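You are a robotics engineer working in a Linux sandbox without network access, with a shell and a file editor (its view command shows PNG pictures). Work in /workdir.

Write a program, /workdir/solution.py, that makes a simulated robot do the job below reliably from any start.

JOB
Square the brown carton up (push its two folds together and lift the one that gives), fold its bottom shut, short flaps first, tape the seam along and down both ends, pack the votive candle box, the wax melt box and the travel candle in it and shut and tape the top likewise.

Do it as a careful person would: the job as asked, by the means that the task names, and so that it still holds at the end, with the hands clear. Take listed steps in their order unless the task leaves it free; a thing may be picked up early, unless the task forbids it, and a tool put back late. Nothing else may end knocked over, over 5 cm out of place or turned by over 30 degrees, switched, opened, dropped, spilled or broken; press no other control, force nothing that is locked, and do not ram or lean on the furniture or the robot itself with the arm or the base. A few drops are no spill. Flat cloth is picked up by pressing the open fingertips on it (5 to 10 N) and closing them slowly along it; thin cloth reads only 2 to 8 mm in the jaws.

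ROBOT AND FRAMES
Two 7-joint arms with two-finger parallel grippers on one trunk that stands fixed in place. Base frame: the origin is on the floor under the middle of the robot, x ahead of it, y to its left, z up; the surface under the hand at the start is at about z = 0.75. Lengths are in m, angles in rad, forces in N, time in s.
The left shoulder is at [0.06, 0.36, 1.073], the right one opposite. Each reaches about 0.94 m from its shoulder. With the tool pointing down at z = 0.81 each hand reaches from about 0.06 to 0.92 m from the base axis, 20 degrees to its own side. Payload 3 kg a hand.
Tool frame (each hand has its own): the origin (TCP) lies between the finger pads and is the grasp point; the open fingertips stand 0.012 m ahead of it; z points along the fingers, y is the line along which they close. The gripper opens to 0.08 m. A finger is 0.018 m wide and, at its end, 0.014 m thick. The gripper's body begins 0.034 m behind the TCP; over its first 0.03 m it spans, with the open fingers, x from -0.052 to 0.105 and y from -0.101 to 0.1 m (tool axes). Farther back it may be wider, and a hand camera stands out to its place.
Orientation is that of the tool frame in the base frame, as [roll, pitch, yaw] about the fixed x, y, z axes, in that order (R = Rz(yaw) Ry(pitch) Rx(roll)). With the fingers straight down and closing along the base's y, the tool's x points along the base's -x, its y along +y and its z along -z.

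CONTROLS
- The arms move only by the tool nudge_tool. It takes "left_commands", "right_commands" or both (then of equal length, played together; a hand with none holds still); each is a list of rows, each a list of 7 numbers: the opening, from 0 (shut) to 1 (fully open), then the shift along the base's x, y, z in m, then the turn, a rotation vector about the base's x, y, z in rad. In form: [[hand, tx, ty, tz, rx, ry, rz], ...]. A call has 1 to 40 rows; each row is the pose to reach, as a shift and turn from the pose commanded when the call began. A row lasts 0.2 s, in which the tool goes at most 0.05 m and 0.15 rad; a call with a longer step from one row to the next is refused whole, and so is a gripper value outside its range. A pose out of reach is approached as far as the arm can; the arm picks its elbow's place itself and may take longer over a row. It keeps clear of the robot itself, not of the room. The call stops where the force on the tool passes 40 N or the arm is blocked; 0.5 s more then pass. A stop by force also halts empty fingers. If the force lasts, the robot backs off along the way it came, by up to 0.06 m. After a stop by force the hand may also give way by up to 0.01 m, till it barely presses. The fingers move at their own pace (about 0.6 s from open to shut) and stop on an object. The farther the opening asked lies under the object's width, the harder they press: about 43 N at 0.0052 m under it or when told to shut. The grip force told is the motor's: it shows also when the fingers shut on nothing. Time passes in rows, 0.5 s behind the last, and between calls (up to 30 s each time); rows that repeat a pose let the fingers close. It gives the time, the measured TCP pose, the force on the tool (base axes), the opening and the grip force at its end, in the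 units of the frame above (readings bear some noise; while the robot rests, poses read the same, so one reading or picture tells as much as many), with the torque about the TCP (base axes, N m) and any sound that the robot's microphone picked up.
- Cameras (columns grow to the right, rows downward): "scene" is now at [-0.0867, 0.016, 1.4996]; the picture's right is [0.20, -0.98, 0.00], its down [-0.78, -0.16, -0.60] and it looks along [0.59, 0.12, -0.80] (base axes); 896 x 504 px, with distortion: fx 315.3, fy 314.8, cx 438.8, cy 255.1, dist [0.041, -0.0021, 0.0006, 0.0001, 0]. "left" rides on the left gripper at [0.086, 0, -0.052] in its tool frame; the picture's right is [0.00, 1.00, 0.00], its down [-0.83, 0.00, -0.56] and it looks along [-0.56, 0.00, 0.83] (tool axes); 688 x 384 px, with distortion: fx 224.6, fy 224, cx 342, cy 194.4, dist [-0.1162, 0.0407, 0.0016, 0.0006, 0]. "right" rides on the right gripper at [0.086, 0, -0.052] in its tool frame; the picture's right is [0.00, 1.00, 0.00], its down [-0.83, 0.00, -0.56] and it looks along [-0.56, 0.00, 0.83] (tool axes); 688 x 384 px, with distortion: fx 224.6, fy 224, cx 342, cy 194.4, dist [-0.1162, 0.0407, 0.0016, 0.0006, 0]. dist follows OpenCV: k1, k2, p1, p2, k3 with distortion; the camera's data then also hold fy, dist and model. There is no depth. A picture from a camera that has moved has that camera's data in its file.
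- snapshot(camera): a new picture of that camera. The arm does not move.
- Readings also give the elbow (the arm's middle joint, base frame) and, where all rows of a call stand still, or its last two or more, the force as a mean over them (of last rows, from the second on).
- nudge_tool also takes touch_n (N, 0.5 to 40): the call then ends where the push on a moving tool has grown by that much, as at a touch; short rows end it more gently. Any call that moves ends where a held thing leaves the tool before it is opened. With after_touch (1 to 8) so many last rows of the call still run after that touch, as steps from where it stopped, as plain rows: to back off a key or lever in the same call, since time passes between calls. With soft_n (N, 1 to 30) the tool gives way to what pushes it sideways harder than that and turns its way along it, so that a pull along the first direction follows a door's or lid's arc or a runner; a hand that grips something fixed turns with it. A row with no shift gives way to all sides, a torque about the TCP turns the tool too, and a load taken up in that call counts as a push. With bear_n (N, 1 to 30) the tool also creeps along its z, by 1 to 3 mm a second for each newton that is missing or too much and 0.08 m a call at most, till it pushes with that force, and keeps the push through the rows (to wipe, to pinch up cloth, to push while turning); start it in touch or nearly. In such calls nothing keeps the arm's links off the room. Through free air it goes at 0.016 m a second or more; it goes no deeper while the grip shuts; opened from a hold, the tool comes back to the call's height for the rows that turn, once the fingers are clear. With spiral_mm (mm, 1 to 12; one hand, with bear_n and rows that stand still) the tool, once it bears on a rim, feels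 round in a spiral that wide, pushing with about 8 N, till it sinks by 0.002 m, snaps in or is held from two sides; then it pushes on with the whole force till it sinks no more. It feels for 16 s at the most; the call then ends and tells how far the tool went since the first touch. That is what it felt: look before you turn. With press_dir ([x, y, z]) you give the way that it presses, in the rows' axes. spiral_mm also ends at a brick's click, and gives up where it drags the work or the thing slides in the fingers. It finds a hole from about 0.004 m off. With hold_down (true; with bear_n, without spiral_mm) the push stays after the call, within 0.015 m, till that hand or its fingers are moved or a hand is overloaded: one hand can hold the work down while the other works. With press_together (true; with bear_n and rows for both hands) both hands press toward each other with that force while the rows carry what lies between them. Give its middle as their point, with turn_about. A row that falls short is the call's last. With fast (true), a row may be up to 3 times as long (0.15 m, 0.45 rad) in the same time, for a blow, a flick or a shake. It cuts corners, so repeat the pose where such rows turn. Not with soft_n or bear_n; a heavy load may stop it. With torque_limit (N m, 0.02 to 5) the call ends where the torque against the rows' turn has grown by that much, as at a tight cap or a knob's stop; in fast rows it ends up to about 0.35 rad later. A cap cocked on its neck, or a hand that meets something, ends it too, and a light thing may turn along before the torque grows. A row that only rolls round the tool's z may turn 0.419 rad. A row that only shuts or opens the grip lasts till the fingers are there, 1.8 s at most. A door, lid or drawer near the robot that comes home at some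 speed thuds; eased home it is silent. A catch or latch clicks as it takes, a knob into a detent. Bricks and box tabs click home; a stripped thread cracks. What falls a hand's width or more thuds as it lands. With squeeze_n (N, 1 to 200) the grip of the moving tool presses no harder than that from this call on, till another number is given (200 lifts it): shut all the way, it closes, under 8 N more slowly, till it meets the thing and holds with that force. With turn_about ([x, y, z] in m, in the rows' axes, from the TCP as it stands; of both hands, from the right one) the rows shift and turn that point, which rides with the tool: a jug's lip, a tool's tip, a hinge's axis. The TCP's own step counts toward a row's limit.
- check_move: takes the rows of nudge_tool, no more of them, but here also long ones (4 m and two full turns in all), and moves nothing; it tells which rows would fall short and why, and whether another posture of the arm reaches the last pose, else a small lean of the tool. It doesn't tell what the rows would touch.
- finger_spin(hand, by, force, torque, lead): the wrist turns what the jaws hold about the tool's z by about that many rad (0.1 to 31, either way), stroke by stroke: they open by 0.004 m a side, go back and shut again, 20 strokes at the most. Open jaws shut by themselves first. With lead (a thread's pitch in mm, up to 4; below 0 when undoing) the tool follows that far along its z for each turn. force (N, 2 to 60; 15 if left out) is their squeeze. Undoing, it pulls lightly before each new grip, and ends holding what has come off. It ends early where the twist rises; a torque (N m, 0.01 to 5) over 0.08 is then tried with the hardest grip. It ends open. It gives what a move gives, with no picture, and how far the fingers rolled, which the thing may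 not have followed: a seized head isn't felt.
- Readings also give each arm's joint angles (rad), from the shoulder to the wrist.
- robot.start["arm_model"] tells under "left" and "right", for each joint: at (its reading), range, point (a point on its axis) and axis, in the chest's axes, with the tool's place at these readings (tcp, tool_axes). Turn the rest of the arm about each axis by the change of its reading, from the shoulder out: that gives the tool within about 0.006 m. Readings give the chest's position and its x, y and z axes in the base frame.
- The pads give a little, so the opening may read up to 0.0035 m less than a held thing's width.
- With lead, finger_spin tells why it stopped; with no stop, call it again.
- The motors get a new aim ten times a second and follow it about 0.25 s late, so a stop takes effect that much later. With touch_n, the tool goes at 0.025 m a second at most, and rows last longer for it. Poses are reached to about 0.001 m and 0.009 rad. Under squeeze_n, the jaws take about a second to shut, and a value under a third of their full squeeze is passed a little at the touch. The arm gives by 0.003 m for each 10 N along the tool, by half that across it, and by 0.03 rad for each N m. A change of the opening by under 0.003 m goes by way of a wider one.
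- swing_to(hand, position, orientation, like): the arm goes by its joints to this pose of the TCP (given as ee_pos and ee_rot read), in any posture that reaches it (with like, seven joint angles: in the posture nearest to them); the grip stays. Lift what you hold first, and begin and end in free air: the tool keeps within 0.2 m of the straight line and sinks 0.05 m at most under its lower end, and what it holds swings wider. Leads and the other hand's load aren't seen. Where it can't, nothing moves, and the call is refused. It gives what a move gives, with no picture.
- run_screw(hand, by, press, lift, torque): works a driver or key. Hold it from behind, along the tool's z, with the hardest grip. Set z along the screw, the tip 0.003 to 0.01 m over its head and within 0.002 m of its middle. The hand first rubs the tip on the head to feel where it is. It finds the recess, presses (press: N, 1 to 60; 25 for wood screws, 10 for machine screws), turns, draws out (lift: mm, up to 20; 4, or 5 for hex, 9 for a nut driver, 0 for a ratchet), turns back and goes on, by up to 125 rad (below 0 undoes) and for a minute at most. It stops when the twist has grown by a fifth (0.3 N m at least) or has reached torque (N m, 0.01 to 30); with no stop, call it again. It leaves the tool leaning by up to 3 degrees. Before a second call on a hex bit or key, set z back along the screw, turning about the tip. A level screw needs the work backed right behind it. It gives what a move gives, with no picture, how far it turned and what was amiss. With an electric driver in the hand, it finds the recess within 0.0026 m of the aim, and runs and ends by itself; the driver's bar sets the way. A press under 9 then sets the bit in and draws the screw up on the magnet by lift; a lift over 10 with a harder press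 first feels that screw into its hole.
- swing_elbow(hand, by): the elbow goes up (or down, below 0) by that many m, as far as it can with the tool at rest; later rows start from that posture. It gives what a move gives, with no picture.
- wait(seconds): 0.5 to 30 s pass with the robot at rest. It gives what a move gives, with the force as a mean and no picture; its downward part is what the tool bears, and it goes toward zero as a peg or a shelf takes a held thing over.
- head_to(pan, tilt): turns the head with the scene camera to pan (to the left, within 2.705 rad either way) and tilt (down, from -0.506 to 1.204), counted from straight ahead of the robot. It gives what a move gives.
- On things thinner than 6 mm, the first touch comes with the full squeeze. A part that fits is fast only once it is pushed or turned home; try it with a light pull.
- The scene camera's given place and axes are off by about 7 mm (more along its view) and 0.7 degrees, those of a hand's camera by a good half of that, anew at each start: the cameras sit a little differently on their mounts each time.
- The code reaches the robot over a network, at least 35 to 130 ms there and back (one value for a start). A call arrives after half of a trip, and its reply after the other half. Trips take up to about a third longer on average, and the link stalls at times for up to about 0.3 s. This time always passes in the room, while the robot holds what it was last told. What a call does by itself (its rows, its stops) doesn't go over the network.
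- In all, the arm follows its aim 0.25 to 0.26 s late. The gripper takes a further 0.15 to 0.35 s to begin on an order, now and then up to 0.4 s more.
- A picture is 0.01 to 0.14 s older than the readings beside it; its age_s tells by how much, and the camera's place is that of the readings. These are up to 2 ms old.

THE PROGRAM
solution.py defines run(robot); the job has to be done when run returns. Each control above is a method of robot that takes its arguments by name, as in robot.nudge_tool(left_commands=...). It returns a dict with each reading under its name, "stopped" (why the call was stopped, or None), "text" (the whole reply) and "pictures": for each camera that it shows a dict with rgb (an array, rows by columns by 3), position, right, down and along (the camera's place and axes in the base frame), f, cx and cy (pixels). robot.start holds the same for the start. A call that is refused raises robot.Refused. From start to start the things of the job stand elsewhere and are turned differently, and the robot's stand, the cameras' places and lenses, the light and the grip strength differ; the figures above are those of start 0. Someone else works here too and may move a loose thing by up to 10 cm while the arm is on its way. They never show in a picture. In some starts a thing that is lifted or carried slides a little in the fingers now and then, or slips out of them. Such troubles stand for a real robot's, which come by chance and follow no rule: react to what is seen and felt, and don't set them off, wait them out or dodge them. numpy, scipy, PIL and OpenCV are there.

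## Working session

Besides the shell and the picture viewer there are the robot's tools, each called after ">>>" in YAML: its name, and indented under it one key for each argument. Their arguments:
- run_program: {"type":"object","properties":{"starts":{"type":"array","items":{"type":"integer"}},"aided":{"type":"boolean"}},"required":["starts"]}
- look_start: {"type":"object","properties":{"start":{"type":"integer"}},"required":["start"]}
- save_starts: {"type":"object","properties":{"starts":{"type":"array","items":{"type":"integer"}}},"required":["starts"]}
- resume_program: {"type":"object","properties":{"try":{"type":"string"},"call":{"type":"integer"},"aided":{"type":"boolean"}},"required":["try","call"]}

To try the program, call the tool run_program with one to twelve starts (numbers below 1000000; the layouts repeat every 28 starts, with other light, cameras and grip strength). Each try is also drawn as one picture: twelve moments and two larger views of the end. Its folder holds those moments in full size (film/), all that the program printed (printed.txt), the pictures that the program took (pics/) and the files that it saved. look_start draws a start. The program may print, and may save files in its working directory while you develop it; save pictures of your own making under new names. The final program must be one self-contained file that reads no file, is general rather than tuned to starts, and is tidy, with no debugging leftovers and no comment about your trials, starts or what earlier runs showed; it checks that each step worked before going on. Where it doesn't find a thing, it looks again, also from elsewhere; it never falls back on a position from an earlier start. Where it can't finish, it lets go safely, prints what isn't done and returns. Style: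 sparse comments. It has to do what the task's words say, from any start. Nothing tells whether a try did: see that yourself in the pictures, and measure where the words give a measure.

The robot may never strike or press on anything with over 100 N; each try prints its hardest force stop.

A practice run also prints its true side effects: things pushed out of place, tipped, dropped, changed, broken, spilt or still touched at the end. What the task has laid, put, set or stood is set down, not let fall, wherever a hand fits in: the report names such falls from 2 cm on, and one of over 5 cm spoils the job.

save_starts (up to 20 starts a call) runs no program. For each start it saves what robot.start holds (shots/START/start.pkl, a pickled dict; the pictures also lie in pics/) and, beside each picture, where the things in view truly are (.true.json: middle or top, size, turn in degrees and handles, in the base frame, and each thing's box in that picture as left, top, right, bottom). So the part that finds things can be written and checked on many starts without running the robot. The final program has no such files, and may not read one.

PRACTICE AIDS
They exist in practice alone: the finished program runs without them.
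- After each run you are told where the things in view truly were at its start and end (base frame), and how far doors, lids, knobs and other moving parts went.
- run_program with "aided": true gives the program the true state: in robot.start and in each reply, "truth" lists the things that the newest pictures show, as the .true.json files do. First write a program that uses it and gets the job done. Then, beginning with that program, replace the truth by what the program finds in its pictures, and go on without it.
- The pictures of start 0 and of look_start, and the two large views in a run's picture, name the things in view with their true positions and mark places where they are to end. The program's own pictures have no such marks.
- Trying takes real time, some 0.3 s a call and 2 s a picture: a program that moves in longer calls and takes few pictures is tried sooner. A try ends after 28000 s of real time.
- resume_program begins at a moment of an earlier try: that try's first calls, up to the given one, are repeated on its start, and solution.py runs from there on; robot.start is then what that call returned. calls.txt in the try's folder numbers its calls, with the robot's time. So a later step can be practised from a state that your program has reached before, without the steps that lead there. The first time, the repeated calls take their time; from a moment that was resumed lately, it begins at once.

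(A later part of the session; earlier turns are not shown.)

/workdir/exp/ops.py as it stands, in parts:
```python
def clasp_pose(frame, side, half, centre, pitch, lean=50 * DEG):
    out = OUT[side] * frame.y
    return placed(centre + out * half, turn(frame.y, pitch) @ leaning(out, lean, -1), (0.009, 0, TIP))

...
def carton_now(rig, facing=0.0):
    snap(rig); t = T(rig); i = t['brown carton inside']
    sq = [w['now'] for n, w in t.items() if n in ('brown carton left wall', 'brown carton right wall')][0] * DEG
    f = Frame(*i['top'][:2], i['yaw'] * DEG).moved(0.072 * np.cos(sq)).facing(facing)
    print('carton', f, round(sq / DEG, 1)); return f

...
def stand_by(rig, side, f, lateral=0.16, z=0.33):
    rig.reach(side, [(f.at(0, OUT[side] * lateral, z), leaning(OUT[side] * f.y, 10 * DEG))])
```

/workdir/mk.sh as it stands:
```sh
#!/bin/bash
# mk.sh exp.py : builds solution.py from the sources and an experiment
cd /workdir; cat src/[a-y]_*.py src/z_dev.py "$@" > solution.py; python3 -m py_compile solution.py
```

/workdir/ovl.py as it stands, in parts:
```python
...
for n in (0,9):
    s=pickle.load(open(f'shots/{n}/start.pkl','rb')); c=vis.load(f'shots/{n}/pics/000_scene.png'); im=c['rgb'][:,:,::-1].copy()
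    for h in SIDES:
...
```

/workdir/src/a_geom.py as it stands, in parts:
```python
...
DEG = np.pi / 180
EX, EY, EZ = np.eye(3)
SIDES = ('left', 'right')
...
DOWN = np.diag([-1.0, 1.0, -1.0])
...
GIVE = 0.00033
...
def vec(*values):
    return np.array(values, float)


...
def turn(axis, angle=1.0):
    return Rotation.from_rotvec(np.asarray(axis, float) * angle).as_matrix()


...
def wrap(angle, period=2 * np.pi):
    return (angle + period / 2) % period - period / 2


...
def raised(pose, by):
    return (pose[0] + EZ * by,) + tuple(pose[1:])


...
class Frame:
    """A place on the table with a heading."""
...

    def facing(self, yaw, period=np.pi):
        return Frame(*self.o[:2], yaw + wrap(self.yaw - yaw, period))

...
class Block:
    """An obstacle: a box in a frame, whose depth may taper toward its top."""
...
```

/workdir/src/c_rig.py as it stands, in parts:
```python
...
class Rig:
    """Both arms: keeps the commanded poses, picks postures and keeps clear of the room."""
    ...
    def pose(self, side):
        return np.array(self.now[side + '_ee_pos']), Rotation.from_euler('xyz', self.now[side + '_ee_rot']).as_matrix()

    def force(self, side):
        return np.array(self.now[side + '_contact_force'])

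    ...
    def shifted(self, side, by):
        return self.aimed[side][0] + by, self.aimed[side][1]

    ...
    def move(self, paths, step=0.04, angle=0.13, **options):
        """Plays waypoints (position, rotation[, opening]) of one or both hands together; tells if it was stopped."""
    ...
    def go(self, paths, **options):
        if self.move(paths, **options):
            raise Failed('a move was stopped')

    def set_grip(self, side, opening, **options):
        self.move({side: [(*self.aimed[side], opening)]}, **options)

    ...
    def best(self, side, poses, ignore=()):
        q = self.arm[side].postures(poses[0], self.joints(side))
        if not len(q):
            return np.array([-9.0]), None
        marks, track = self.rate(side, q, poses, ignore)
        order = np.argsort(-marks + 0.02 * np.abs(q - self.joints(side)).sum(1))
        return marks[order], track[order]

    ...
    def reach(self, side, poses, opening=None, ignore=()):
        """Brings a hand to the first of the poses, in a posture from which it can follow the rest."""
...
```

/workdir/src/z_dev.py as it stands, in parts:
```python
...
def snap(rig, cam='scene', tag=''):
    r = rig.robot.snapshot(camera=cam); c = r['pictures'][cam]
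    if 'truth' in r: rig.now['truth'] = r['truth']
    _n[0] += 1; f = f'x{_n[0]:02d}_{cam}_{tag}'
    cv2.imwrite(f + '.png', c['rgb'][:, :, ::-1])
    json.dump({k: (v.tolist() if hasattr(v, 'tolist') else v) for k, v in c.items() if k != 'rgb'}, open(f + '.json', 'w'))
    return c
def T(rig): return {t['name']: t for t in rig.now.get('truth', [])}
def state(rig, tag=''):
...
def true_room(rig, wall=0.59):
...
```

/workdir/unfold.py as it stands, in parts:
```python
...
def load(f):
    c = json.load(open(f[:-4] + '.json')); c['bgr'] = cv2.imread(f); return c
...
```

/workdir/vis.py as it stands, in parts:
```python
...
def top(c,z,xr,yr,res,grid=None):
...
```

```bash
cd /workdir && cat lib1.py && echo ------- && cat run.tmp && echo ------ && cat vis.py off.py crop.py sheet.py last.sh unfold.py && ls exp runs shots/0 shots/0/pics
```

```text
import numpy as np, cv2
from scipy.spatial.transform import Rotation as Rot
np.set_printoptions(precision=4,suppress=True,linewidth=160)
D=np.pi/180
def Rv(w): return Rot.from_rotvec(np.array(w,float)).as_matrix()
def Rz(a): return Rv([0,0,a])
def Ry(a): return Rv([0,a,0])
def Rx(a): return Rv([a,0,0])
def logR(R): return Rot.from_matrix(R).as_rotvec()
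DOWN=np.diag([-1.,1,-1])
X,Y,Z=np.eye(3)
def V(*a): return np.array(a,float)
def unit(v):
    v=np.asarray(v,float); return v/np.linalg.norm(v)
def aim(z,x):
    z=unit(z); x=unit(np.asarray(x,float)-z*(z@np.asarray(x,float))); return np.array([x,np.cross(z,x),z]).T
def tip(p,R): return np.asarray(p,float)-0.012*R[:,2]
class Bot:
    def __init__(s,robot):
        s.r=robot; s.last=robot.start; s.n=0
        s.p={};s.R={};s.g={}
        for h in('left','right'):
            s.sync(h); s.g[h]=min(1,s.last[h+'_grip_width']/0.08)
            if s.last[h+'_grip_force']>5: s.g[h]=0
    def pos(s,h): return np.array(s.last[h+'_ee_pos'])
    def rot(s,h): return Rot.from_euler('xyz',s.last[h+'_ee_rot']).as_matrix()
    def F(s,h): return np.array(s.last[h+'_contact_force'])
    def sync(s,h):
        s.p[h]=s.pos(h); s.R[h]=s.rot(h)
    def path(s,left=None,right=None,step=0.04,turn=0.13,**kw):
        P={h:w for h,w in(('left',left),('right',right)) if w is not None}
        cur={h:(s.p[h],s.R[h],s.g[h]) for h in P}; rows={h:[] for h in P}
        for k in range(max(len(w) for w in P.values())):
            nx={}; n=1
            for h,w in P.items():
                q=list(w[min(k,len(w)-1)])+[None]*3
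                nx[h]=tuple(cur[h][i] if q[i] is None else (np.array(q[i],float) if i<2 else q[i]) for i in range(3))
                n=max(n,np.linalg.norm(nx[h][0]-cur[h][0])/step,np.linalg.norm(logR(nx[h][1]@cur[h][1].T))/turn)
            n=int(np.ceil(n-1e-6))
            for h in P:
                a,b=cur[h],nx[h]; w=logR(b[1]@a[1].T)
                rows[h]+=[(a[0]+(b[0]-a[0])*i/n,Rv(w*i/n)@a[1],b[2]) for i in range(1,n+1)]
            cur=nx
        N=len(next(iter(rows.values())))
        for i in range(0,N,40):
            cmd={h+'_commands':[[float(g),*map(float,p-s.p[h]),*map(float,logR(R@s.R[h].T))] for p,R,g in rows[h][i:i+40]] for h in P}
            s.last=s.r.nudge_tool(**cmd,**kw); bad=False
            for h in P:
                s.p[h],s.R[h],s.g[h]=rows[h][i:i+40][-1]
                e=np.linalg.norm(s.pos(h)-s.p[h]); a=np.linalg.norm(logR(s.rot(h)@s.R[h].T))
                if s.last['stopped'] or e>0.025 or a>0.15 or 'bear_n' in kw:
                    print('  STOP',h,str(s.last['stopped'])[8:75],round(e,3),round(a,2),s.pos(h),s.F(h)); s.sync(h); bad=True
            extra=[l[:150] for l in s.last['text'].split('\n') if l.split(':')[0].split('_')[0] not in('t','left','right','chest position','chest axes','head pan, tilt','stops so far') and 'joints allow' not in l and 'so far' not in l and not l.startswith('stopped')]
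            if extra: print('  TEXT',extra)
            if bad: break
        return s.last
    def move(s,h,p=None,R=None,g=None,**kw): return s.path(**{h:[(p,R,g)]},**kw)
    def cam_pose(s,pos,target,up=(0,0,-1)):
        a=unit(np.array(target)-np.array(pos)); r=unit(np.cross(a,up)); d=np.cross(a,r)
        C=np.array([[0,1,0],[-0.8267,0,-0.5625],[-0.5625,0,0.8267]]).T
        R=Rot.from_matrix(np.array([r,d,a]).T@C.T).as_matrix()
        return np.array(pos)-R@np.array([0.086,0,-0.052]),R
    def snap(s,cam='scene',tag=''):
        r=s.r.snapshot(camera=cam); s.last={**s.last,**r}; s.n+=1
        c=r['pictures'][cam]; f=f'x{s.n:02d}_{cam}_{tag}'
        cv2.imwrite(f+'.png',c['rgb'][:,:,::-1]); import json
        json.dump({k:(v.tolist() if hasattr(v,'tolist') else v) for k,v in c.items() if k!='rgb'},open(f+'.json','w')); return c
    def T(s): return {t['name']:t for t in s.last.get('truth',[])}
    def say(s,tag=''):
        T=s.T(); o=[]
        for n,t in T.items():
            if n=='brown carton': o.append(f"carton {t['centre']} yaw {t['yaw']} tilt {t['tilt']}")
            elif 'now' in t: o.append(''.join(w[0] if i or w!='back' else 'K' for i,w in enumerate(n.split()[2:]))+f":{t['now']:.1f}")
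        print(tag,'FL',s.F('left'),'FR',s.F('right'),' '.join(sorted(o)))

def carry(b,h,p,yaw,q,yaw2):
    def f(a): return Rz((a+np.pi/2)%np.pi-np.pi/2)@DOWN
    b.path(**{h:[([p[0],p[1],0.88],f(yaw),1),(p,)]},step=0.03)
    b.move(h,g=0,squeeze_n=20)
    b.path(**{h:[(V(*p)+[0,0,0.01],),(V(*q)+[0,0,0.01],f(yaw2)),(V(*q)+[0,0,0.001],)]},step=0.03)
    b.move(h,g=1); b.move(h,V(*q)+[0,0,0.1],squeeze_n=200)

def still(b,h='left',n=3):
    b.last=b.r.wait(seconds=0.6)
def ang(b,*names):
    T=b.T(); return ' '.join(f"{n}:{T['brown carton '+n]['now']}" for n in names if 'brown carton '+n in T)
def q(b): print('   qL',np.round(b.last['left_joint angles'],2),np.round(b.last['left_elbow'],2),'qR',np.round(b.last['right_joint angles'],2),np.round(b.last['right_elbow'],2))
UG=-0.174
def gpose(c,H):
    G=Ry(H*D)@Rx(np.pi/2); return V(*c)+G@V(UG,0.031,0),G@DOWN
def takegun(b):
    T=b.T(); g=T['red tape gun']; yaw=g['yaw']*D; G=Rz(yaw)
    hp=V(*g['handles'][0])
    p=hp+G[:,0]*(UG+0.238); R=G@DOWN
    b.path(right=[(p+[0,0,0.2],R,0.7),(p,)],step=0.04)
    b.move('right',g=0); b.move('right',p+[0,0,0.02],step=0.005); b.move('right',p+[0,0,0.15],step=0.015)
def ft(b,tag,h='right'): print(tag,b.pos(h),b.F(h),b.last[h+'_torque'],b.last[h+'_grip_width'])
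def others(b):
    for t in b.last['truth']:
        if not any(k in t['name'] for k in('flap','wall','candle','melt','leaflet','inside')): print(t)
def square(b,x=0.44,yl=0.26,yr=-0.08,top=160):
    RL=Rx(-5*D)@aim([0,0,-1],[0,1,0]); RR=Rx(5*D)@DOWN
    def K(y,z,R=RR): return V(x,y,z)-R@V(0,-0.04,0.012)
    pl=tip([x,yl+0.016,0.7515],RL); pr=K(yr-0.008,0.7595)
    b.move('left',[0.44,0.3,1.0])
    b.path(left=[(pl+[0,0,0.1],RL,0.7),(pl+[0,0,0.02],),(pl+[0,0,0.008],),(pl+[0,0,0.003],),(pl,)],right=[(pr+[0,0,0.1],RR,1),(pr+[0,0,0.02],),(pr+[0,0,0.008],),(pr,)],step=0.03)
    b.path(left=[(pl-[0,0.006,0],)],right=[(pr+[0,0.008,0],)],step=0.004)
    b.snap('scene')
    def s(t): print(t,b.F('right')[1:],b.F('left')[1:],round(180-b.T()['brown carton back wall']['now'],1),b.T().get('brown carton',{}).get('centre',[0,0])[1:])
    for i in range(8):
        f=b.F('left')[1]
        if f>18: break
        d=min(0.004,(21-f)*0.0003)
        b.path(left=[(b.p['left']-[0,d,0],)],right=[(b.p['right']+[0,d,0],)],step=0.002)
    s('push')
    yC=(b.pos('right')+b.rot('right')@V(0,-0.04,0.012))[1]; pre_r=b.p['right'][1]-b.pos('right')[1]; pre_l=b.pos('left')[1]-b.p['left'][1]
    print(yC,pre_r,pre_l,b.pos('left')[1]-0.009-yC)
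    W=b.pos('left')[1]-0.009-yC-0.14
    def at(a):
        t=a*D; k=np.interp(a,[0,15,25,45],[1,1,0.7,0.3]); yA=yC+W+0.14*np.cos(min(t,45*D))-0.04*min(a,45)/45
        dl=np.interp(a,[2,60,78],[0.004,0.006,0.007+0.004])
        r=K(yA-W-0.14*np.cos(t)-0.004*np.sin(t)+k*pre_r,0.758+0.14*np.sin(t)-dl)
        l=V(x,yA+max(0.009+0.004*np.sin(t),0.043-0.054/np.tan(t)+0.004/np.sin(t))-k*pre_l,0.7635+0.003*min(1,a/20))
        return l,r
    a0=2
    for a in (10,25,45,60,70,80,85):
        A=np.linspace(a0,a,5)[1:]; a0=a
        b.path(left=[(at(u)[0],) for u in A],right=[(at(u)[1],) for u in A],step=0.006); s(f'arc {a}')
        if a==25 and b.T()['brown carton back wall']['now']>170: raise SystemExit
    b.snap('scene')
    b.path(left=[(b.p['left']+[0,0.02,0.01],),([0.44,0.33,0.85],),([0.44,0.38,1.0],)],step=0.03); s('left off')
    return s
-------
def run(robot):
    b=Bot(robot); s=square(b)
    t=(180-b.T()['brown carton back wall']['now'])*D; p0=b.p['right'].copy(); t0=t
    def go(a,dz=0):
        nonlocal t
        ts=np.linspace(t,a*D,5)[1:]; t=a*D
        b.path(right=[(p0+0.14*V(0,np.cos(t0)-np.cos(u),np.sin(u)-np.sin(t0))+[0,0,dz],) for u in ts],step=0.01); s(f'top {a}')
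    for a in (90,95,100,110,120,135,150): go(a)
    b.snap('scene')
    for a in (135,120,110,100,90,80,70,60): go(a)
    b.move('right',b.p['right']+[0,-0.02,0.03],step=0.003); still(b); s('free')
------
import json, cv2, numpy as np
def load(path):
    c=json.load(open(path[:-4]+'.json')); c={k:(np.array(v) if isinstance(v,list) else v) for k,v in c.items()}
    c['rgb']=cv2.imread(path)[:,:,::-1].copy(); return c
def project(c,P):
    P=np.asarray(P,float); d=P-c['position']
    z=d@c['along']; x=d@c['right']/z; y=d@c['down']/z
    k1,k2,p1,p2,k3=c['dist']; r=x*x+y*y; s=1+k1*r+k2*r*r+k3*r**3
    u=x*s+2*p1*x*y+p2*(r+2*x*x); v=y*s+p1*(r+2*y*y)+2*p2*x*y
    out=np.stack([c['f']*u+c['cx'],c['fy']*v+c['cy']],-1)
    out[(z<0.01)|(r>6)]=-1e4
    return out
def rays(c,uv):
    K=np.array([[c['f'],0,c['cx']],[0,c['fy'],c['cy']],[0,0,1.]])
    n=cv2.undistortPointsIter(np.asarray(uv,np.float64).reshape(-1,1,2),K,np.array(c['dist'],float),None,None,(3,50,1e-7)).reshape(-1,2)
    d=n[:,:1]*c['right']+n[:,1:]*c['down']+c['along']
    return d/np.linalg.norm(d,axis=1,keepdims=True)
def onz(c,uv,z):
    d=rays(c,uv); return c['position']+d*((z-c['position'][2])/d[:,2:])
def plane(c,o,a,b,ra,rb,res):
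    A=np.arange(ra[0],ra[1],res); B=np.arange(rb[0],rb[1],res)
    P=np.asarray(o)+A[None,:,None]*np.asarray(a)+B[:,None,None]*np.asarray(b)
    m=project(c,P).astype(np.float32)
    return cv2.remap(c['rgb'],m[...,0],m[...,1],cv2.INTER_CUBIC)
def top(c,z,xr,yr,res,grid=None):
    im=plane(c,[xr[1],yr[1],z],[0,-1,0],[-1,0,0],(0,yr[1]-yr[0]),(0,xr[1]-xr[0]),res)[:,:,::-1].copy()
    if grid:
        ov=im.copy()
        for x in np.arange(np.ceil(xr[0]/grid)*grid,xr[1],grid):
            r=int(round((xr[1]-x)/res)); cv2.line(ov,(0,r),(im.shape[1],r),(255,255,255),1); cv2.putText(im,f'{x:.2f}',(0,r),0,0.35,(0,255,255),1); cv2.putText(ov,f'{x:.2f}',(0,r),0,0.35,(0,255,255),1)
        for y in np.arange(np.ceil(yr[0]/grid)*grid,yr[1],grid):
            r=int(round((yr[1]-y)/res)); cv2.line(ov,(r,0),(r,im.shape[0]),(255,255,255),1); cv2.putText(im,f'{y:.2f}',(r,im.shape[0]-3),0,0.35,(0,255,255),1); cv2.putText(ov,f'{y:.2f}',(r,im.shape[0]-3),0,0.35,(0,255,255),1)
        im=cv2.addWeighted(im,0.75,ov,0.25,0)
    return im
def tri(obs):
    A=np.zeros((3,3));b=np.zeros(3)
    for c,uv in obs:
        d=rays(c,[uv])[0]; M=np.eye(3)-np.outer(d,d); A+=M; b+=M@c['position']
    return np.linalg.solve(A,b)
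import pickle, glob, json, sys
src = ''.join(open(f).read() for f in sorted(glob.glob('/workdir/src/[a-y]_*.py'))) + open('/workdir/src/z_dev.py').read()
exec(src)
class Fake:
    def __init__(s, n):
        s.start = pickle.load(open(f'/workdir/shots/{n}/start.pkl', 'rb'))
def fake(n, wall=None):
    rig = Rig(Fake(n))
    t = json.load(open(glob.glob(f'/workdir/shots/{n}/pics/*scene.true.json')[0]))
    rig.now['truth'] = t if isinstance(t, list) else t.get('things', t)
    if wall: true_room(rig, wall)
    return rig
import cv2, sys, numpy as np
# crop.py x0 y0 x1 y1 scale cols files...
x0,y0,x1,y1=map(int,sys.argv[1:5]); s=float(sys.argv[5]); cols=int(sys.argv[6])
ims=[cv2.resize(cv2.imread(f)[y0:y1,x0:x1],None,fx=s,fy=s,interpolation=cv2.INTER_CUBIC) for f in sys.argv[7:]]
while len(ims)%cols: ims.append(ims[0]*0)
im=np.vstack([np.hstack(ims[i:i+cols]) for i in range(0,len(ims),cols)])
cv2.imwrite('/workdir/v/a.png',(255*(im/255.)**0.7).astype(np.uint8))
import sys, cv2, numpy as np
def sheet(files, out, cols=3, scale=1.0, labels=None):
    ims=[cv2.imread(f) if isinstance(f,str) else f for f in files]
    h=max(i.shape[0] for i in ims); w=max(i.shape[1] for i in ims)
    rows=(len(ims)+cols-1)//cols
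    S=np.zeros((rows*h,cols*w,3),np.uint8)
    for k,i in enumerate(ims):
        r,c=divmod(k,cols); S[r*h:r*h+i.shape[0],c*w:c*w+i.shape[1]]=i
        lab=labels[k] if labels else (files[k][-30:] if isinstance(files[k],str) else str(k))
        cv2.putText(S,lab,(c*w+4,r*h+18),0,0.55,(0,255,255),2)
    if scale!=1: S=cv2.resize(S,None,fx=scale,fy=scale,interpolation=cv2.INTER_AREA if scale<1 else cv2.INTER_CUBIC)
    cv2.imwrite(out,S)
if __name__=='__main__':
    sheet(sys.argv[4:],sys.argv[1],int(sys.argv[2]),float(sys.argv[3]))
#!/bin/bash
cd /workdir; d=$(ls -d runs/* | tail -1); echo $d; cut -c1-${W:-260} $d/printed.txt | tail -${N:-80}
f=$(ls $d/x*.png 2>/dev/null); [ -n "$f" ] && python3 sheet.py v/a.png ${1:-3} ${2:-0.7} $f
import sys, json, cv2, numpy as np
def load(f):
    c = json.load(open(f[:-4] + '.json')); c['bgr'] = cv2.imread(f); return c
def proj(c, P):
    d = P - np.array(c['position']); x, y, z = d @ c['right'], d @ c['down'], d @ c['along']
    x, y = x / z, y / z; k1, k2, p1, p2, k3 = c['dist']; r2 = x * x + y * y; k = 1 + k1 * r2 + k2 * r2 ** 2
    return (c['f'] * (x * k + 2 * p1 * x * y + p2 * (r2 + 2 * x * x)) + c['cx']).astype('f4'), (c['fy'] * (y * k + p1 * (r2 + 2 * y * y) + 2 * p2 * x * y) + c['cy']).astype('f4')
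def unfold(f, cx, cy, yaw, top):
    c = load(f); s, t = np.meshgrid(np.arange(-0.21, 0.21, 0.0005), np.arange(0.085, -0.085, -0.0005))
    x = np.clip(s, -0.1035, 0.1035); z = top - (np.abs(s) - np.abs(x)); a = np.radians(yaw)
    P = np.stack([cx + x * np.cos(a) - t * np.sin(a), cy + x * np.sin(a) + t * np.cos(a), z], -1)
    im = cv2.remap(c['bgr'], *proj(c, P), cv2.INTER_CUBIC); im = (255 * (im / 255.) ** 0.6).astype('u1')
    for k in range(-10, 11):
        for e in (-1, 1):
            if k >= 0: u = int((e * (0.1035 + k * 0.01) + 0.21) / 0.0005); im[:8 if k % 5 else 20, u] = 255
    return im
if __name__ == '__main__':
    cv2.imwrite('/workdir/v/a.png', np.vstack([unfold(f, *map(float, sys.argv[1:5])) for f in sys.argv[5:]]))
exp:
e1.py
e2.py
e3.py
e4.py
e5.py
e6.py
e7.py
e8.py
ops.py

runs:
003_start9
004_start9
005_start9
006_start9
007_start9
008_start9
009_start9
010_start8
011_start9
012_start9
013_start9
014_start0
014_start37
014_start65
014_start9
015_start37
016_start37
017_start9
018_start9
019_start9
020_start37
021_start37
022_start37
023_start37
024_start37
025_start37
026_start37
027_start37
028_start37
029_start37
030_start37
031_start37
032_start37
033_start37
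034_start37
035_start37
036_start37
037_start37
038_start37
039_start37
040_start37

shots/0:
pics
start.pkl

shots/0/pics:
000_left.json
000_left.png
000_left.true.json
000_right.json
000_right.png
000_right.true.json
000_scene.json
000_scene.png
000_scene.true.json
```

View /workdir/start0/pics/000_scene.png

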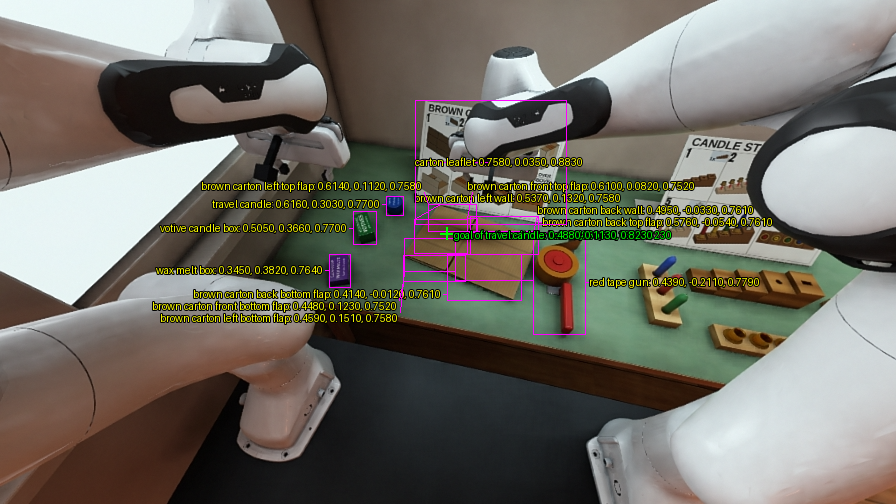

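```bash
cd /workdir && python3 - <<'E'
import json,glob
t=json.load(open('shots/0/pics/000_scene.true.json'))
for x in (t if isinstance(t,list) else t['things']): print(x)
E
cat runs/040_start37/calls.txt | tail -12; ls runs/040_start37
```

```text
{'name': 'votive candle box', 'centre': [0.505, 0.366, 0.77], 'size': [0.09, 0.046, 0.04], 'yaw': 33.0, 'tilt': 0, 'foot_top_z': [0.75, 0.79], 'box': [353, 211, 376, 244]}
{'name': 'brown carton inside', 'top': [0.488, 0.113, 0.823], 'size': [0.188, 0.128], 'yaw': -104.0}
{'name': 'wax melt box', 'centre': [0.345, 0.382, 0.764], 'size': [0.085, 0.05, 0.028], 'yaw': 22.0, 'tilt': 0, 'foot_top_z': [0.75, 0.778], 'box': [329, 254, 350, 287]}
{'name': 'travel candle', 'centre': [0.616, 0.303, 0.77], 'size': [0.056, 0.056, 0.04], 'yaw': -166.0, 'tilt': 0, 'foot_top_z': [0.75, 0.79], 'box': [386, 196, 403, 215]}
{'name': 'brown carton back wall', 'centre': [0.495, -0.033, 0.761], 'moves': 'turns', 'axis': [-0.97, 0.24, 0.0], 'pivot': [0.47, -0.13, 0.759], 'now': 178.0, 'shut_open': [90.0, 0.0], 'box': [455, 231, 533, 280]}
{'name': 'brown carton back top flap', 'centre': [0.576, -0.054, 0.761], 'handles': [[0.603, -0.06, 0.761]], 'moves': 'turns', 'axis': [0.24, 0.97, 0.0], 'pivot': [0.542, -0.045, 0.761], 'now': 0.0, 'shut_open': [90.0, 0.0], 'box': [470, 216, 538, 254]}
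{'name': 'brown carton back bottom flap', 'centre': [0.414, -0.012, 0.761], 'handles': [[0.379, -0.037, 0.761]], 'moves': 'turns', 'axis': [-0.24, -0.97, 0.0], 'pivot': [0.448, -0.021, 0.761], 'now': 0.0, 'shut_open': [90.0, 0.0], 'box': [447, 254, 521, 300]}
{'name': 'brown carton left wall', 'centre': [0.537, 0.132, 0.758], 'moves': 'turns', 'axis': [-0.97, 0.24, 0.0], 'pivot': [0.519, 0.064, 0.759], 'now': 2.0, 'shut_open': [90.0, 0.0], 'box': [414, 219, 467, 253]}
{'name': 'brown carton front top flap', 'centre': [0.61, 0.082, 0.752], 'handles': [[0.637, 0.075, 0.752]], 'moves': 'turns', 'axis': [-0.24, -0.97, 0.0], 'pivot': [0.576, 0.091, 0.752], 'now': 0.0, 'shut_open': [90.0, 0.0], 'box': [467, 218, 477, 232]}
{'name': 'brown carton left top flap', 'centre': [0.614, 0.112, 0.758], 'handles': [[0.64, 0.106, 0.758]], 'moves': 'turns', 'axis': [0.24, 0.97, -0.03], 'pivot': [0.579, 0.121, 0.758], 'now': 0.0, 'shut_open': [90.0, 0.0], 'box': [428, 204, 476, 231]}
{'name': 'brown carton front bottom flap', 'centre': [0.448, 0.123, 0.752], 'handles': [[0.429, 0.161, 0.752]], 'moves': 'turns', 'axis': [0.24, 0.97, 0.0], 'pivot': [0.482, 0.114, 0.752], 'now': 0.0, 'shut_open': [90.0, 0.0], 'box': [403, 255, 465, 281]}
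{'name': 'carton leaflet', 'centre': [0.758, 0.035, 0.883], 'size': [0.42, 0.193, 0.265], 'yaw': -92.0, 'tilt': 0, 'foot_top_z': [0.75, 1.015], 'box': [415, 100, 566, 224]}
{'name': 'brown carton left bottom flap', 'centre': [0.459, 0.151, 0.758], 'handles': [[0.427, 0.136, 0.759]], 'moves': 'turns', 'axis': [-0.24, -0.97, 0.03], 'pivot': [0.494, 0.143, 0.758], 'now': 0.0, 'shut_open': [90.0, 0.0], 'box': [404, 238, 455, 271]}
{'name': 'red tape gun', 'centre': [0.439, -0.211, 0.779], 'size': [0.307, 0.125, 0.058], 'yaw': -1.0, 'tilt': 0, 'foot_top_z': [0.75, 0.808], 'handles': [[0.345, -0.227, 0.779]], 'box': [533, 232, 585, 334]}
130 277.7 s nudge_tool
131 278.9 s nudge_tool
132 280.2 s nudge_tool
133 281.4 s nudge_tool
134 282.8 s nudge_tool
135 286.1 s nudge_tool
136 287.3 s nudge_tool
137 290.0 s nudge_tool
138 290.1 s snapshot
139 290.3 s snapshot
140 293.8 s nudge_tool
141 293.9 s snapshot
calls.txt
film
film.png
pics
printed.txt
solution.py
x01_scene_.json
x01_scene_.png
x02_left_.json
x02_left_.png
x03_scene_.json
x03_scene_.png
x04_left_.json
x04_left_.png
```

```bash
cd /workdir && cat > lay.py <<'E'
import json,glob,cv2,numpy as np,sys
from vis import *
def truth(n):
    o={}
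    for cam in ('left','right','scene'):
        t=json.load(open(f'shots/{n}/pics/000_{cam}.true.json')); t=t if isinstance(t,list) else t['things']
        o.update({x['name']:x for x in t})
    return o
if __name__=='__main__':
    ims=[]
    res=0.0032; xr=(0.15,1.1); yr=(-0.62,0.7)
    for n in range(28):
        c=load(f'shots/{n}/pics/000_scene.png'); im=top(c,0.75,xr,yr,res,0.1)
        im=(255*(im/255.)**0.7).astype('u1')
        for k,t in truth(n).items():
            if 'size' in t and 'centre' in t:
                a=np.radians(t['yaw']); s=np.array(t['size'])/2
                P=np.array(t['centre'][:2])+np.array([[1,1],[1,-1],[-1,-1],[-1,1]])*s[:2]@np.array([[np.cos(a),np.sin(a)],[-np.sin(a),np.cos(a)]])
                cv2.polylines(im,[np.c_[(yr[1]-P[:,1])/res,(xr[1]-P[:,0])/res].astype('i4')],True,(0,255,255),1)
        cv2.putText(im,str(n),(30,20),0,0.7,(0,0,255),2); ims.append(im)
    for k in range(2):
        p=ims[k*16:k*16+16]
        cv2.imwrite(f'v/lay{k}.png',np.vstack([np.hstack(p[i:i+4]) for i in range(0,len(p),4)]))
E
python3 lay.py
```

```text
(no output)
```

View /workdir/v/lay0.png

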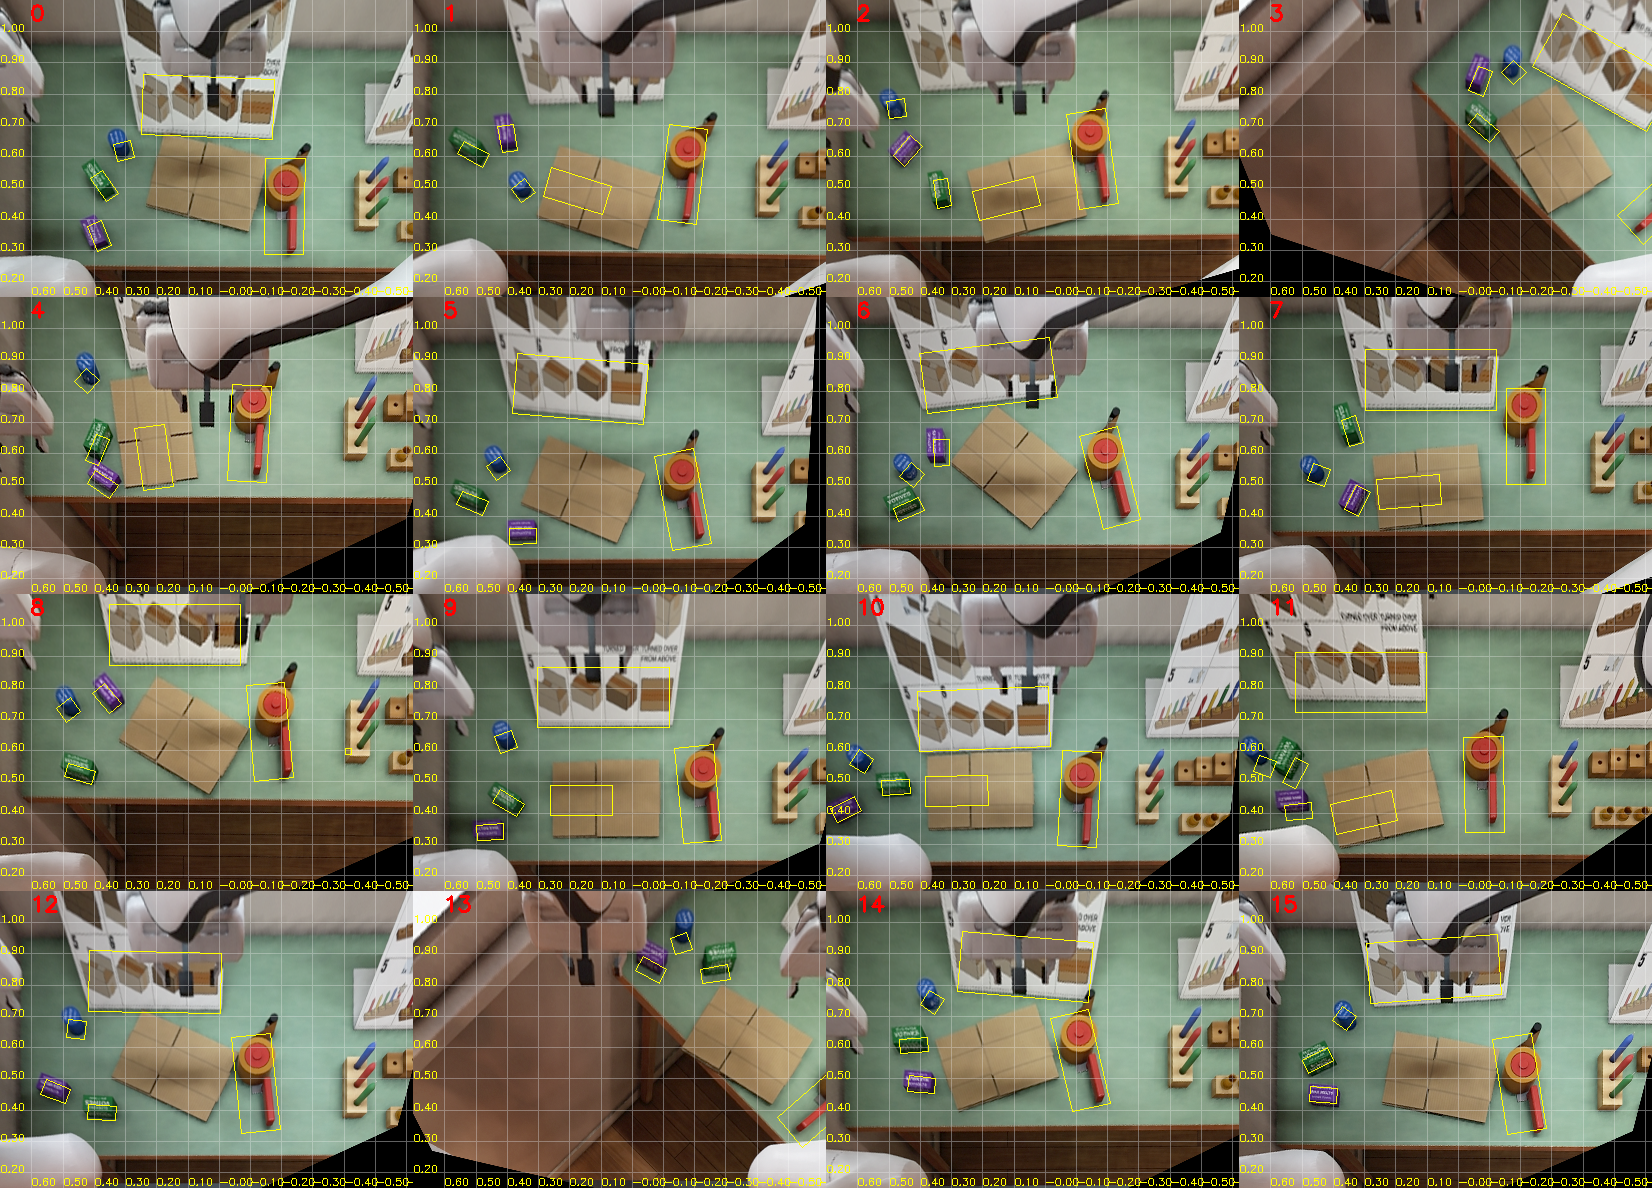

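View /workdir/v/lay1.png

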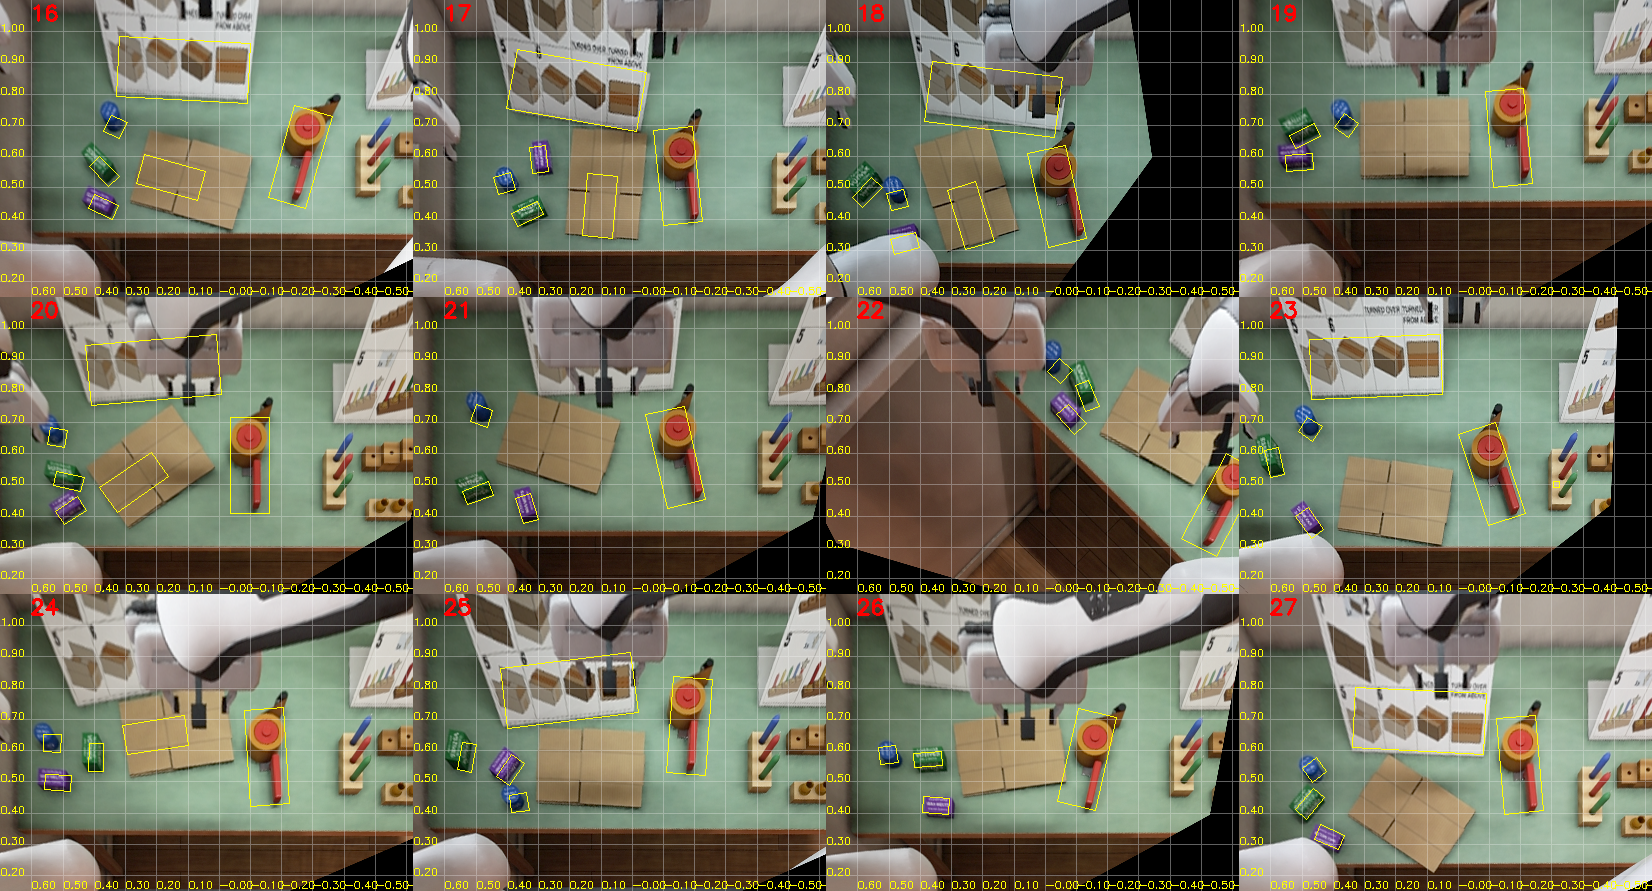

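```bash
cd /workdir && grep -n "spread" -A14 exp/e[1-6].py | head -60; cat > exp/ops2.py <<'E'

def tip(rig, start, end, half, grab, pitches, outline):
    """Clasps the carton at grab (x, z) of start and turns it a quarter over; the clasped point ends above end.
    outline: the side view's corners (x, z) in start."""
    corners = np.array(outline) - grab
    def at(side, share, gap, lift=0.0):
        frame = start.toward(end, np.clip(2 * share - 0.5, 0, 1))
        angle = (pitches[1] - pitches[0]) * share * DEG
        z = (corners[:, 0] * np.sin(angle) - corners[:, 1] * np.cos(angle)).max()
        point = frame.at(grab[0] * (1 - np.clip(2 * share - 0.5, 0, 1)), 0, z + lift)
        return clasp_pose(frame, side, half + gap, point, pitches[0] * DEG + angle)
    def carry(s, gap): return [at(s, 0, gap, 0.012)] + [at(s, k, gap, 0.012) for k in np.linspace(0.1, 1, 10)]
    for s in SIDES:
        path = [at(s, 0, 0.04, 0.1), at(s, 0, 0.015)] + carry(s, 0) + [at(s, 1, 0.02), at(s, 1, 0.05, 0.1)]
        m, _ = rig.best(s, path); print(s, m[:3], rig.marks.max(1))
        rig.reach(s, path, 0.6)
    rig.go({s: [at(s, 0, 0.015, 0.02), at(s, 0, 0.012), at(s, 0, 0.002)] for s in SIDES}, step=0.02)
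    gap = 0.002
    for i in range(6):
        f = (rig.force('left') - rig.force('right')) @ start.y / 2
        if f > 5.5: break
        gap -= min(0.003, (8 - f) * GIVE)
        rig.go({s: [at(s, 0, gap)] for s in SIDES}, step=0.002)
    state(rig, f'clasp {gap:.4f}')
    rig.go({s: carry(s, gap) for s in SIDES}, step=0.015, angle=0.08); state(rig, 'carried')
    rig.go({s: [at(s, 1, gap)] for s in SIDES}, step=0.003); state(rig, 'down')
    rig.go({s: [at(s, 1, gap + 0.003), at(s, 1, 0.02)] for s in SIDES}, step=0.005)
    rig.go({s: [at(s, 1, 0.05, 0.1)] for s in SIDES}); state(rig, 'free')

def box(x0, x1, z1): return [(x0, 0), (x1, 0), (x0, z1), (x1, z1)]
E
python3 - <<'E'
import re
p='/workdir/src/a_geom.py'; s=open(p).read()
s=s.replace('''    def facing(self''','''    def toward(self, other, share):
        return Frame(*(self.o + (other.o - self.o) * share)[:2], self.yaw + wrap(other.yaw - self.yaw) * share)

    def facing(self''')
open(p,'w').write(s)
E
cat > exp/e9.py <<'E'
def run(robot):
    rig = Rig(robot); snap(rig); true_room(rig); rig.room.pop('red tape gun', 0); rig.grip['right'] = 0
    f = Frame(0.442, 0.083, 1 * DEG)
    rig.go({'left': [rig.shifted('left', vec(0, 0.05, 0.05))]}); stand_by(rig, 'left', f, 0.2)
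    grasp = (vec(0.4298, -0.2325, 0.779), turn(EZ, 5 * DEG) @ DOWN)
    rig.reach('right', [raised(grasp, 0.2), grasp])
    rig.go({'right': [raised(grasp, 0.02)]}, step=0.02); state(rig, 'over'); snap(rig, 'right')
    rig.move({'right': [raised(grasp, -0.003)]}, step=0.002, touch_n=3); state(rig, f'down {rig.pose("right")[0]}')
    rig.set_grip('right', 0.6); rig.go({'right': [raised(grasp, 0.2)]}); snap(rig, 'right'); snap(rig); print(T(rig)['red tape gun'])
    true_room(rig)
    rig.room['carton'] = Block(f, (-0.104, 0.104), (-0.074, 0.074), (0, 0.17))
    rig.room.pop('carton')
    g = Frame(0.43, 0.083, 0)
    tip(rig, f, g, 0.074, (0, 0.12), (55, -35), box(-0.1035, 0.1035, 0.169)); snap(rig)
    tip(rig, g, Frame(0.442, 0.083, 0), 0.074, (0.016, 0.12), (60, -30), box(-0.049, 0.12, 0.207)); snap(rig)
    f = carton_now(rig)
    for t in rig.now['truth']:
        if 'carton' in t['name']: print({k: t[k] for k in ('name', 'pivot', 'now', 'top', 'centre') if k in t})
E
./mk.sh exp/ops.py exp/ops2.py exp/e9.py
```

```text
exp/e4.py:11:    spread_long(rig, g, 0.167)
exp/e4.py-12-    fold_short(rig, g, 0.167)
exp/e4.py-13-    fold_long(rig, g, 0.167)
```

>>> resume_program:
  try: "040_start37"
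  call: 141
  aided: true

```text
start 37: the program crashed; ended at 361 s after 33 calls; force stops 0; side effects: none; picture: runs/041_start37/film.png
truly, at the start (base frame, m): brown carton middle [0.44, 0.16, 0.752], turned -90.0 degrees; votive candle box middle [0.43, 0.395, 0.77], turned 58.0 degrees; brown carton inside top [0.398, 0.16, 0.823], turned -90.0 degrees; wax melt box middle [0.338, 0.453, 0.764], turned 93.0 degrees; travel candle middle [0.626, 0.402, 0.77], turned 110.0 degrees; brown carton back wall middle [0.44, 0.02, 0.761], turned to 178.0 degrees (shut 90.0, open 0.0); brown carton back top flap middle [0.524, 0.02, 0.761], turned to 0.0 degrees (shut 90.0, open 0.0); brown carton front top flap middle [0.524, 0.16, 0.752], turned to 0.0 degrees (shut 90.0, open 0.0); brown carton left wall middle [0.44, 0.19, 0.758], turned to 2.0 degrees (shut 90.0, open 0.0); brown carton left top flap middle [0.52, 0.19, 0.758], turned to 0.0 degrees (shut 90.0, open 0.0); brown carton back bottom flap middle [0.356, 0.02, 0.761], turned to 0.0 degrees (shut 90.0, open 0.0); brown carton front bottom flap middle [0.356, 0.16, 0.752], turned to 0.0 degrees (shut 90.0, open 0.0); brown carton left bottom flap middle [0.36, 0.19, 0.758], turned to 0.0 degrees (shut 90.0, open 0.0); carton leaflet middle [0.769, 0.09, 0.883], turned -90.0 degrees; red tape gun middle [0.459, -0.213, 0.779], turned 5.0 degrees
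truly, at the end (base frame, m): brown carton middle [0.457, 0.154, 0.8], turned -1.0 degrees; votive candle box middle [0.43, 0.395, 0.77], turned 58.0 degrees; wax melt box middle [0.338, 0.453, 0.764], turned 93.0 degrees; brown carton back top flap middle [0.461, 0.011, 0.884], turned to 1.4 degrees (shut 90.0, open 0.0); brown carton front top flap middle [0.457, 0.153, 0.884], turned to 1.4 degrees (shut 90.0, open 0.0); brown carton back wall middle [0.461, 0.01, 0.8], turned to 92.7 degrees (shut 90.0, open 0.0); brown carton left top flap middle [0.357, 0.083, 0.88], turned to 0.0 degrees (shut 90.0, open 0.0); brown carton right top flap middle [0.561, 0.081, 0.88], turned to 0.5 degrees (shut 90.0, open 0.0); brown carton back bottom flap middle [0.462, 0.046, 0.752], turned to 90.0 degrees (shut 90.0, open 0.0); brown carton front bottom flap middle [0.456, 0.118, 0.752], turned to 90.2 degrees (shut 90.0, open 0.0); brown carton left wall middle [0.357, 0.083, 0.8], turned to 87.3 degrees (shut 90.0, open 0.0); red tape gun middle [0.457, -0.217, 0.779], turned 7.0 degrees; brown carton right wall middle [0.561, 0.081, 0.8], turned to 87.3 degrees (shut 90.0, open 0.0); brown carton left bottom flap middle [0.393, 0.084, 0.756], turned to 89.8 degrees (shut 90.0, open 0.0); brown carton right bottom flap middle [0.525, 0.08, 0.756], turned to 89.9 degrees (shut 90.0, open 0.0); carton leaflet middle [0.769, 0.09, 0.883], turned -90.0 degrees
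truly, parts that move: brown carton back wall turns from 90 (shut) to 0 (open) degrees: 178 at the start, 92.7 to 178 on the way, 92.7 at the end; brown carton back top flap turns from 90 (shut) to 0 (open) degrees: 0 at the start, -0.8 to 7.7 on the way, 1.4 at the end; brown carton front top flap turns from 90 (shut) to 0 (open) degrees: 0 at the start, 0 to 7.3 on the way, 1.4 at the end; brown carton left wall turns from 90 (shut) to 0 (open) degrees: 2 at the start, 2 to 87.3 on the way, 87.3 at the end; brown carton left top flap turns from 90 (shut) to 0 (open) degrees: 0 at the start, 0 to 0 on the way, 0 at the end; brown carton back bottom flap turns from 90 (shut) to 0 (open) degrees: 0 at the start, 0 to 90.3 on the way, 90 at the end; brown carton front bottom flap turns from 90 (shut) to 0 (open) degrees: 0 at the start, 0 to 90.3 on the way, 90.2 at the end; brown carton left bottom flap turns from 90 (shut) to 0 (open) degrees: 0 at the start, 0 to 89.9 on the way, 89.8 at the end
  swing right 0.05 
over 305 L -1,1,-1 R 0,1,-4 Bf90 Bk90 Bl90 Br90 in[0.445,0.084,0.911]-179.0 sq87
down [ 0.43   -0.2327  0.7854] 308 L 0,0,0 R 0,-1,-3 Bf90 Bk90 Bl90 Br90 in[0.445,0.084,0.911]-179.0 sq87
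{'name': 'red tape gun', 'centre': [0.457, -0.217, 0.779], 'size': [0.307, 0.125, 0.058], 'yaw': 7.0, 'tilt': 0, 'foot_top_z': [0.75, 0.808], 'handles': [[0.366, -0.245, 0.779]]}
left [0.5376 0.5392 0.5299] [0.4593 1.9755 1.9084 4.9663 1.9781]
  swing left 0.05 
right [1.1332 1.129  1.1353] [1.1575 2.3857 2.0779 2.5112 1.9774]
  swing right 0.02 
clasp -0.0030 328 L 0,6,0 R 1,-7,0 Bf90 Bk90 Bl90 Br90 in[0.446,0.083,0.911]-179.0 sq87
carried 333 L 0,4,0 R 0,-4,-1 Bf90 Bk90 Bl90 Br90 in[0.39,0.083,0.87]149.0 sq87
down 335 L 1,6,1 R 0,-5,3 Bf90 Bk90 Bl90 Br90 in[0.39,0.084,0.859]-90.0 sq87
free 338 L 0,0,0 R 0,0,0 Bf90 Bk90 Bl90 Br90 in[0.389,0.083,0.857]-91.0 sq87
left [0.8472 0.8461 0.848 ] [0.7515 2.0545 1.6886 3.7777 1.9814]
right [1.1321 1.115  1.1317] [1.2595 2.4834 1.6354 2.2914 1.9836]
clasp -0.0015 351 L 0,6,2 R -1,-5,-1 Bf90 Bk90 Bl90 Br90 Tf7 Tk5 in[0.39,0.083,0.857]-91.0 sq87
carried 356 L -1,6,-2 R 0,-6,0 Bf90 Bk90 Bl90 Br90 Tf7 Tk8 sq87
down 357 L -1,4,0 R 1,-2,1 Bf90 Bk90 Bl90 Br90 Tf7 Tk8 sq87
free 360 L 0,0,0 R 0,0,1 Bf90 Bk90 Bl90 Br90 sq87
Traceback (most recent call last):
  File "solution.py", line 596, in run
    f = carton_now(rig)
  File "solution.py", line 460, in carton_now
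    snap(rig); t = T(rig); i = t['brown carton inside']
                               ~^^^^^^^^^^^^^^^^^^^^^^^
KeyError: 'brown carton inside'
```

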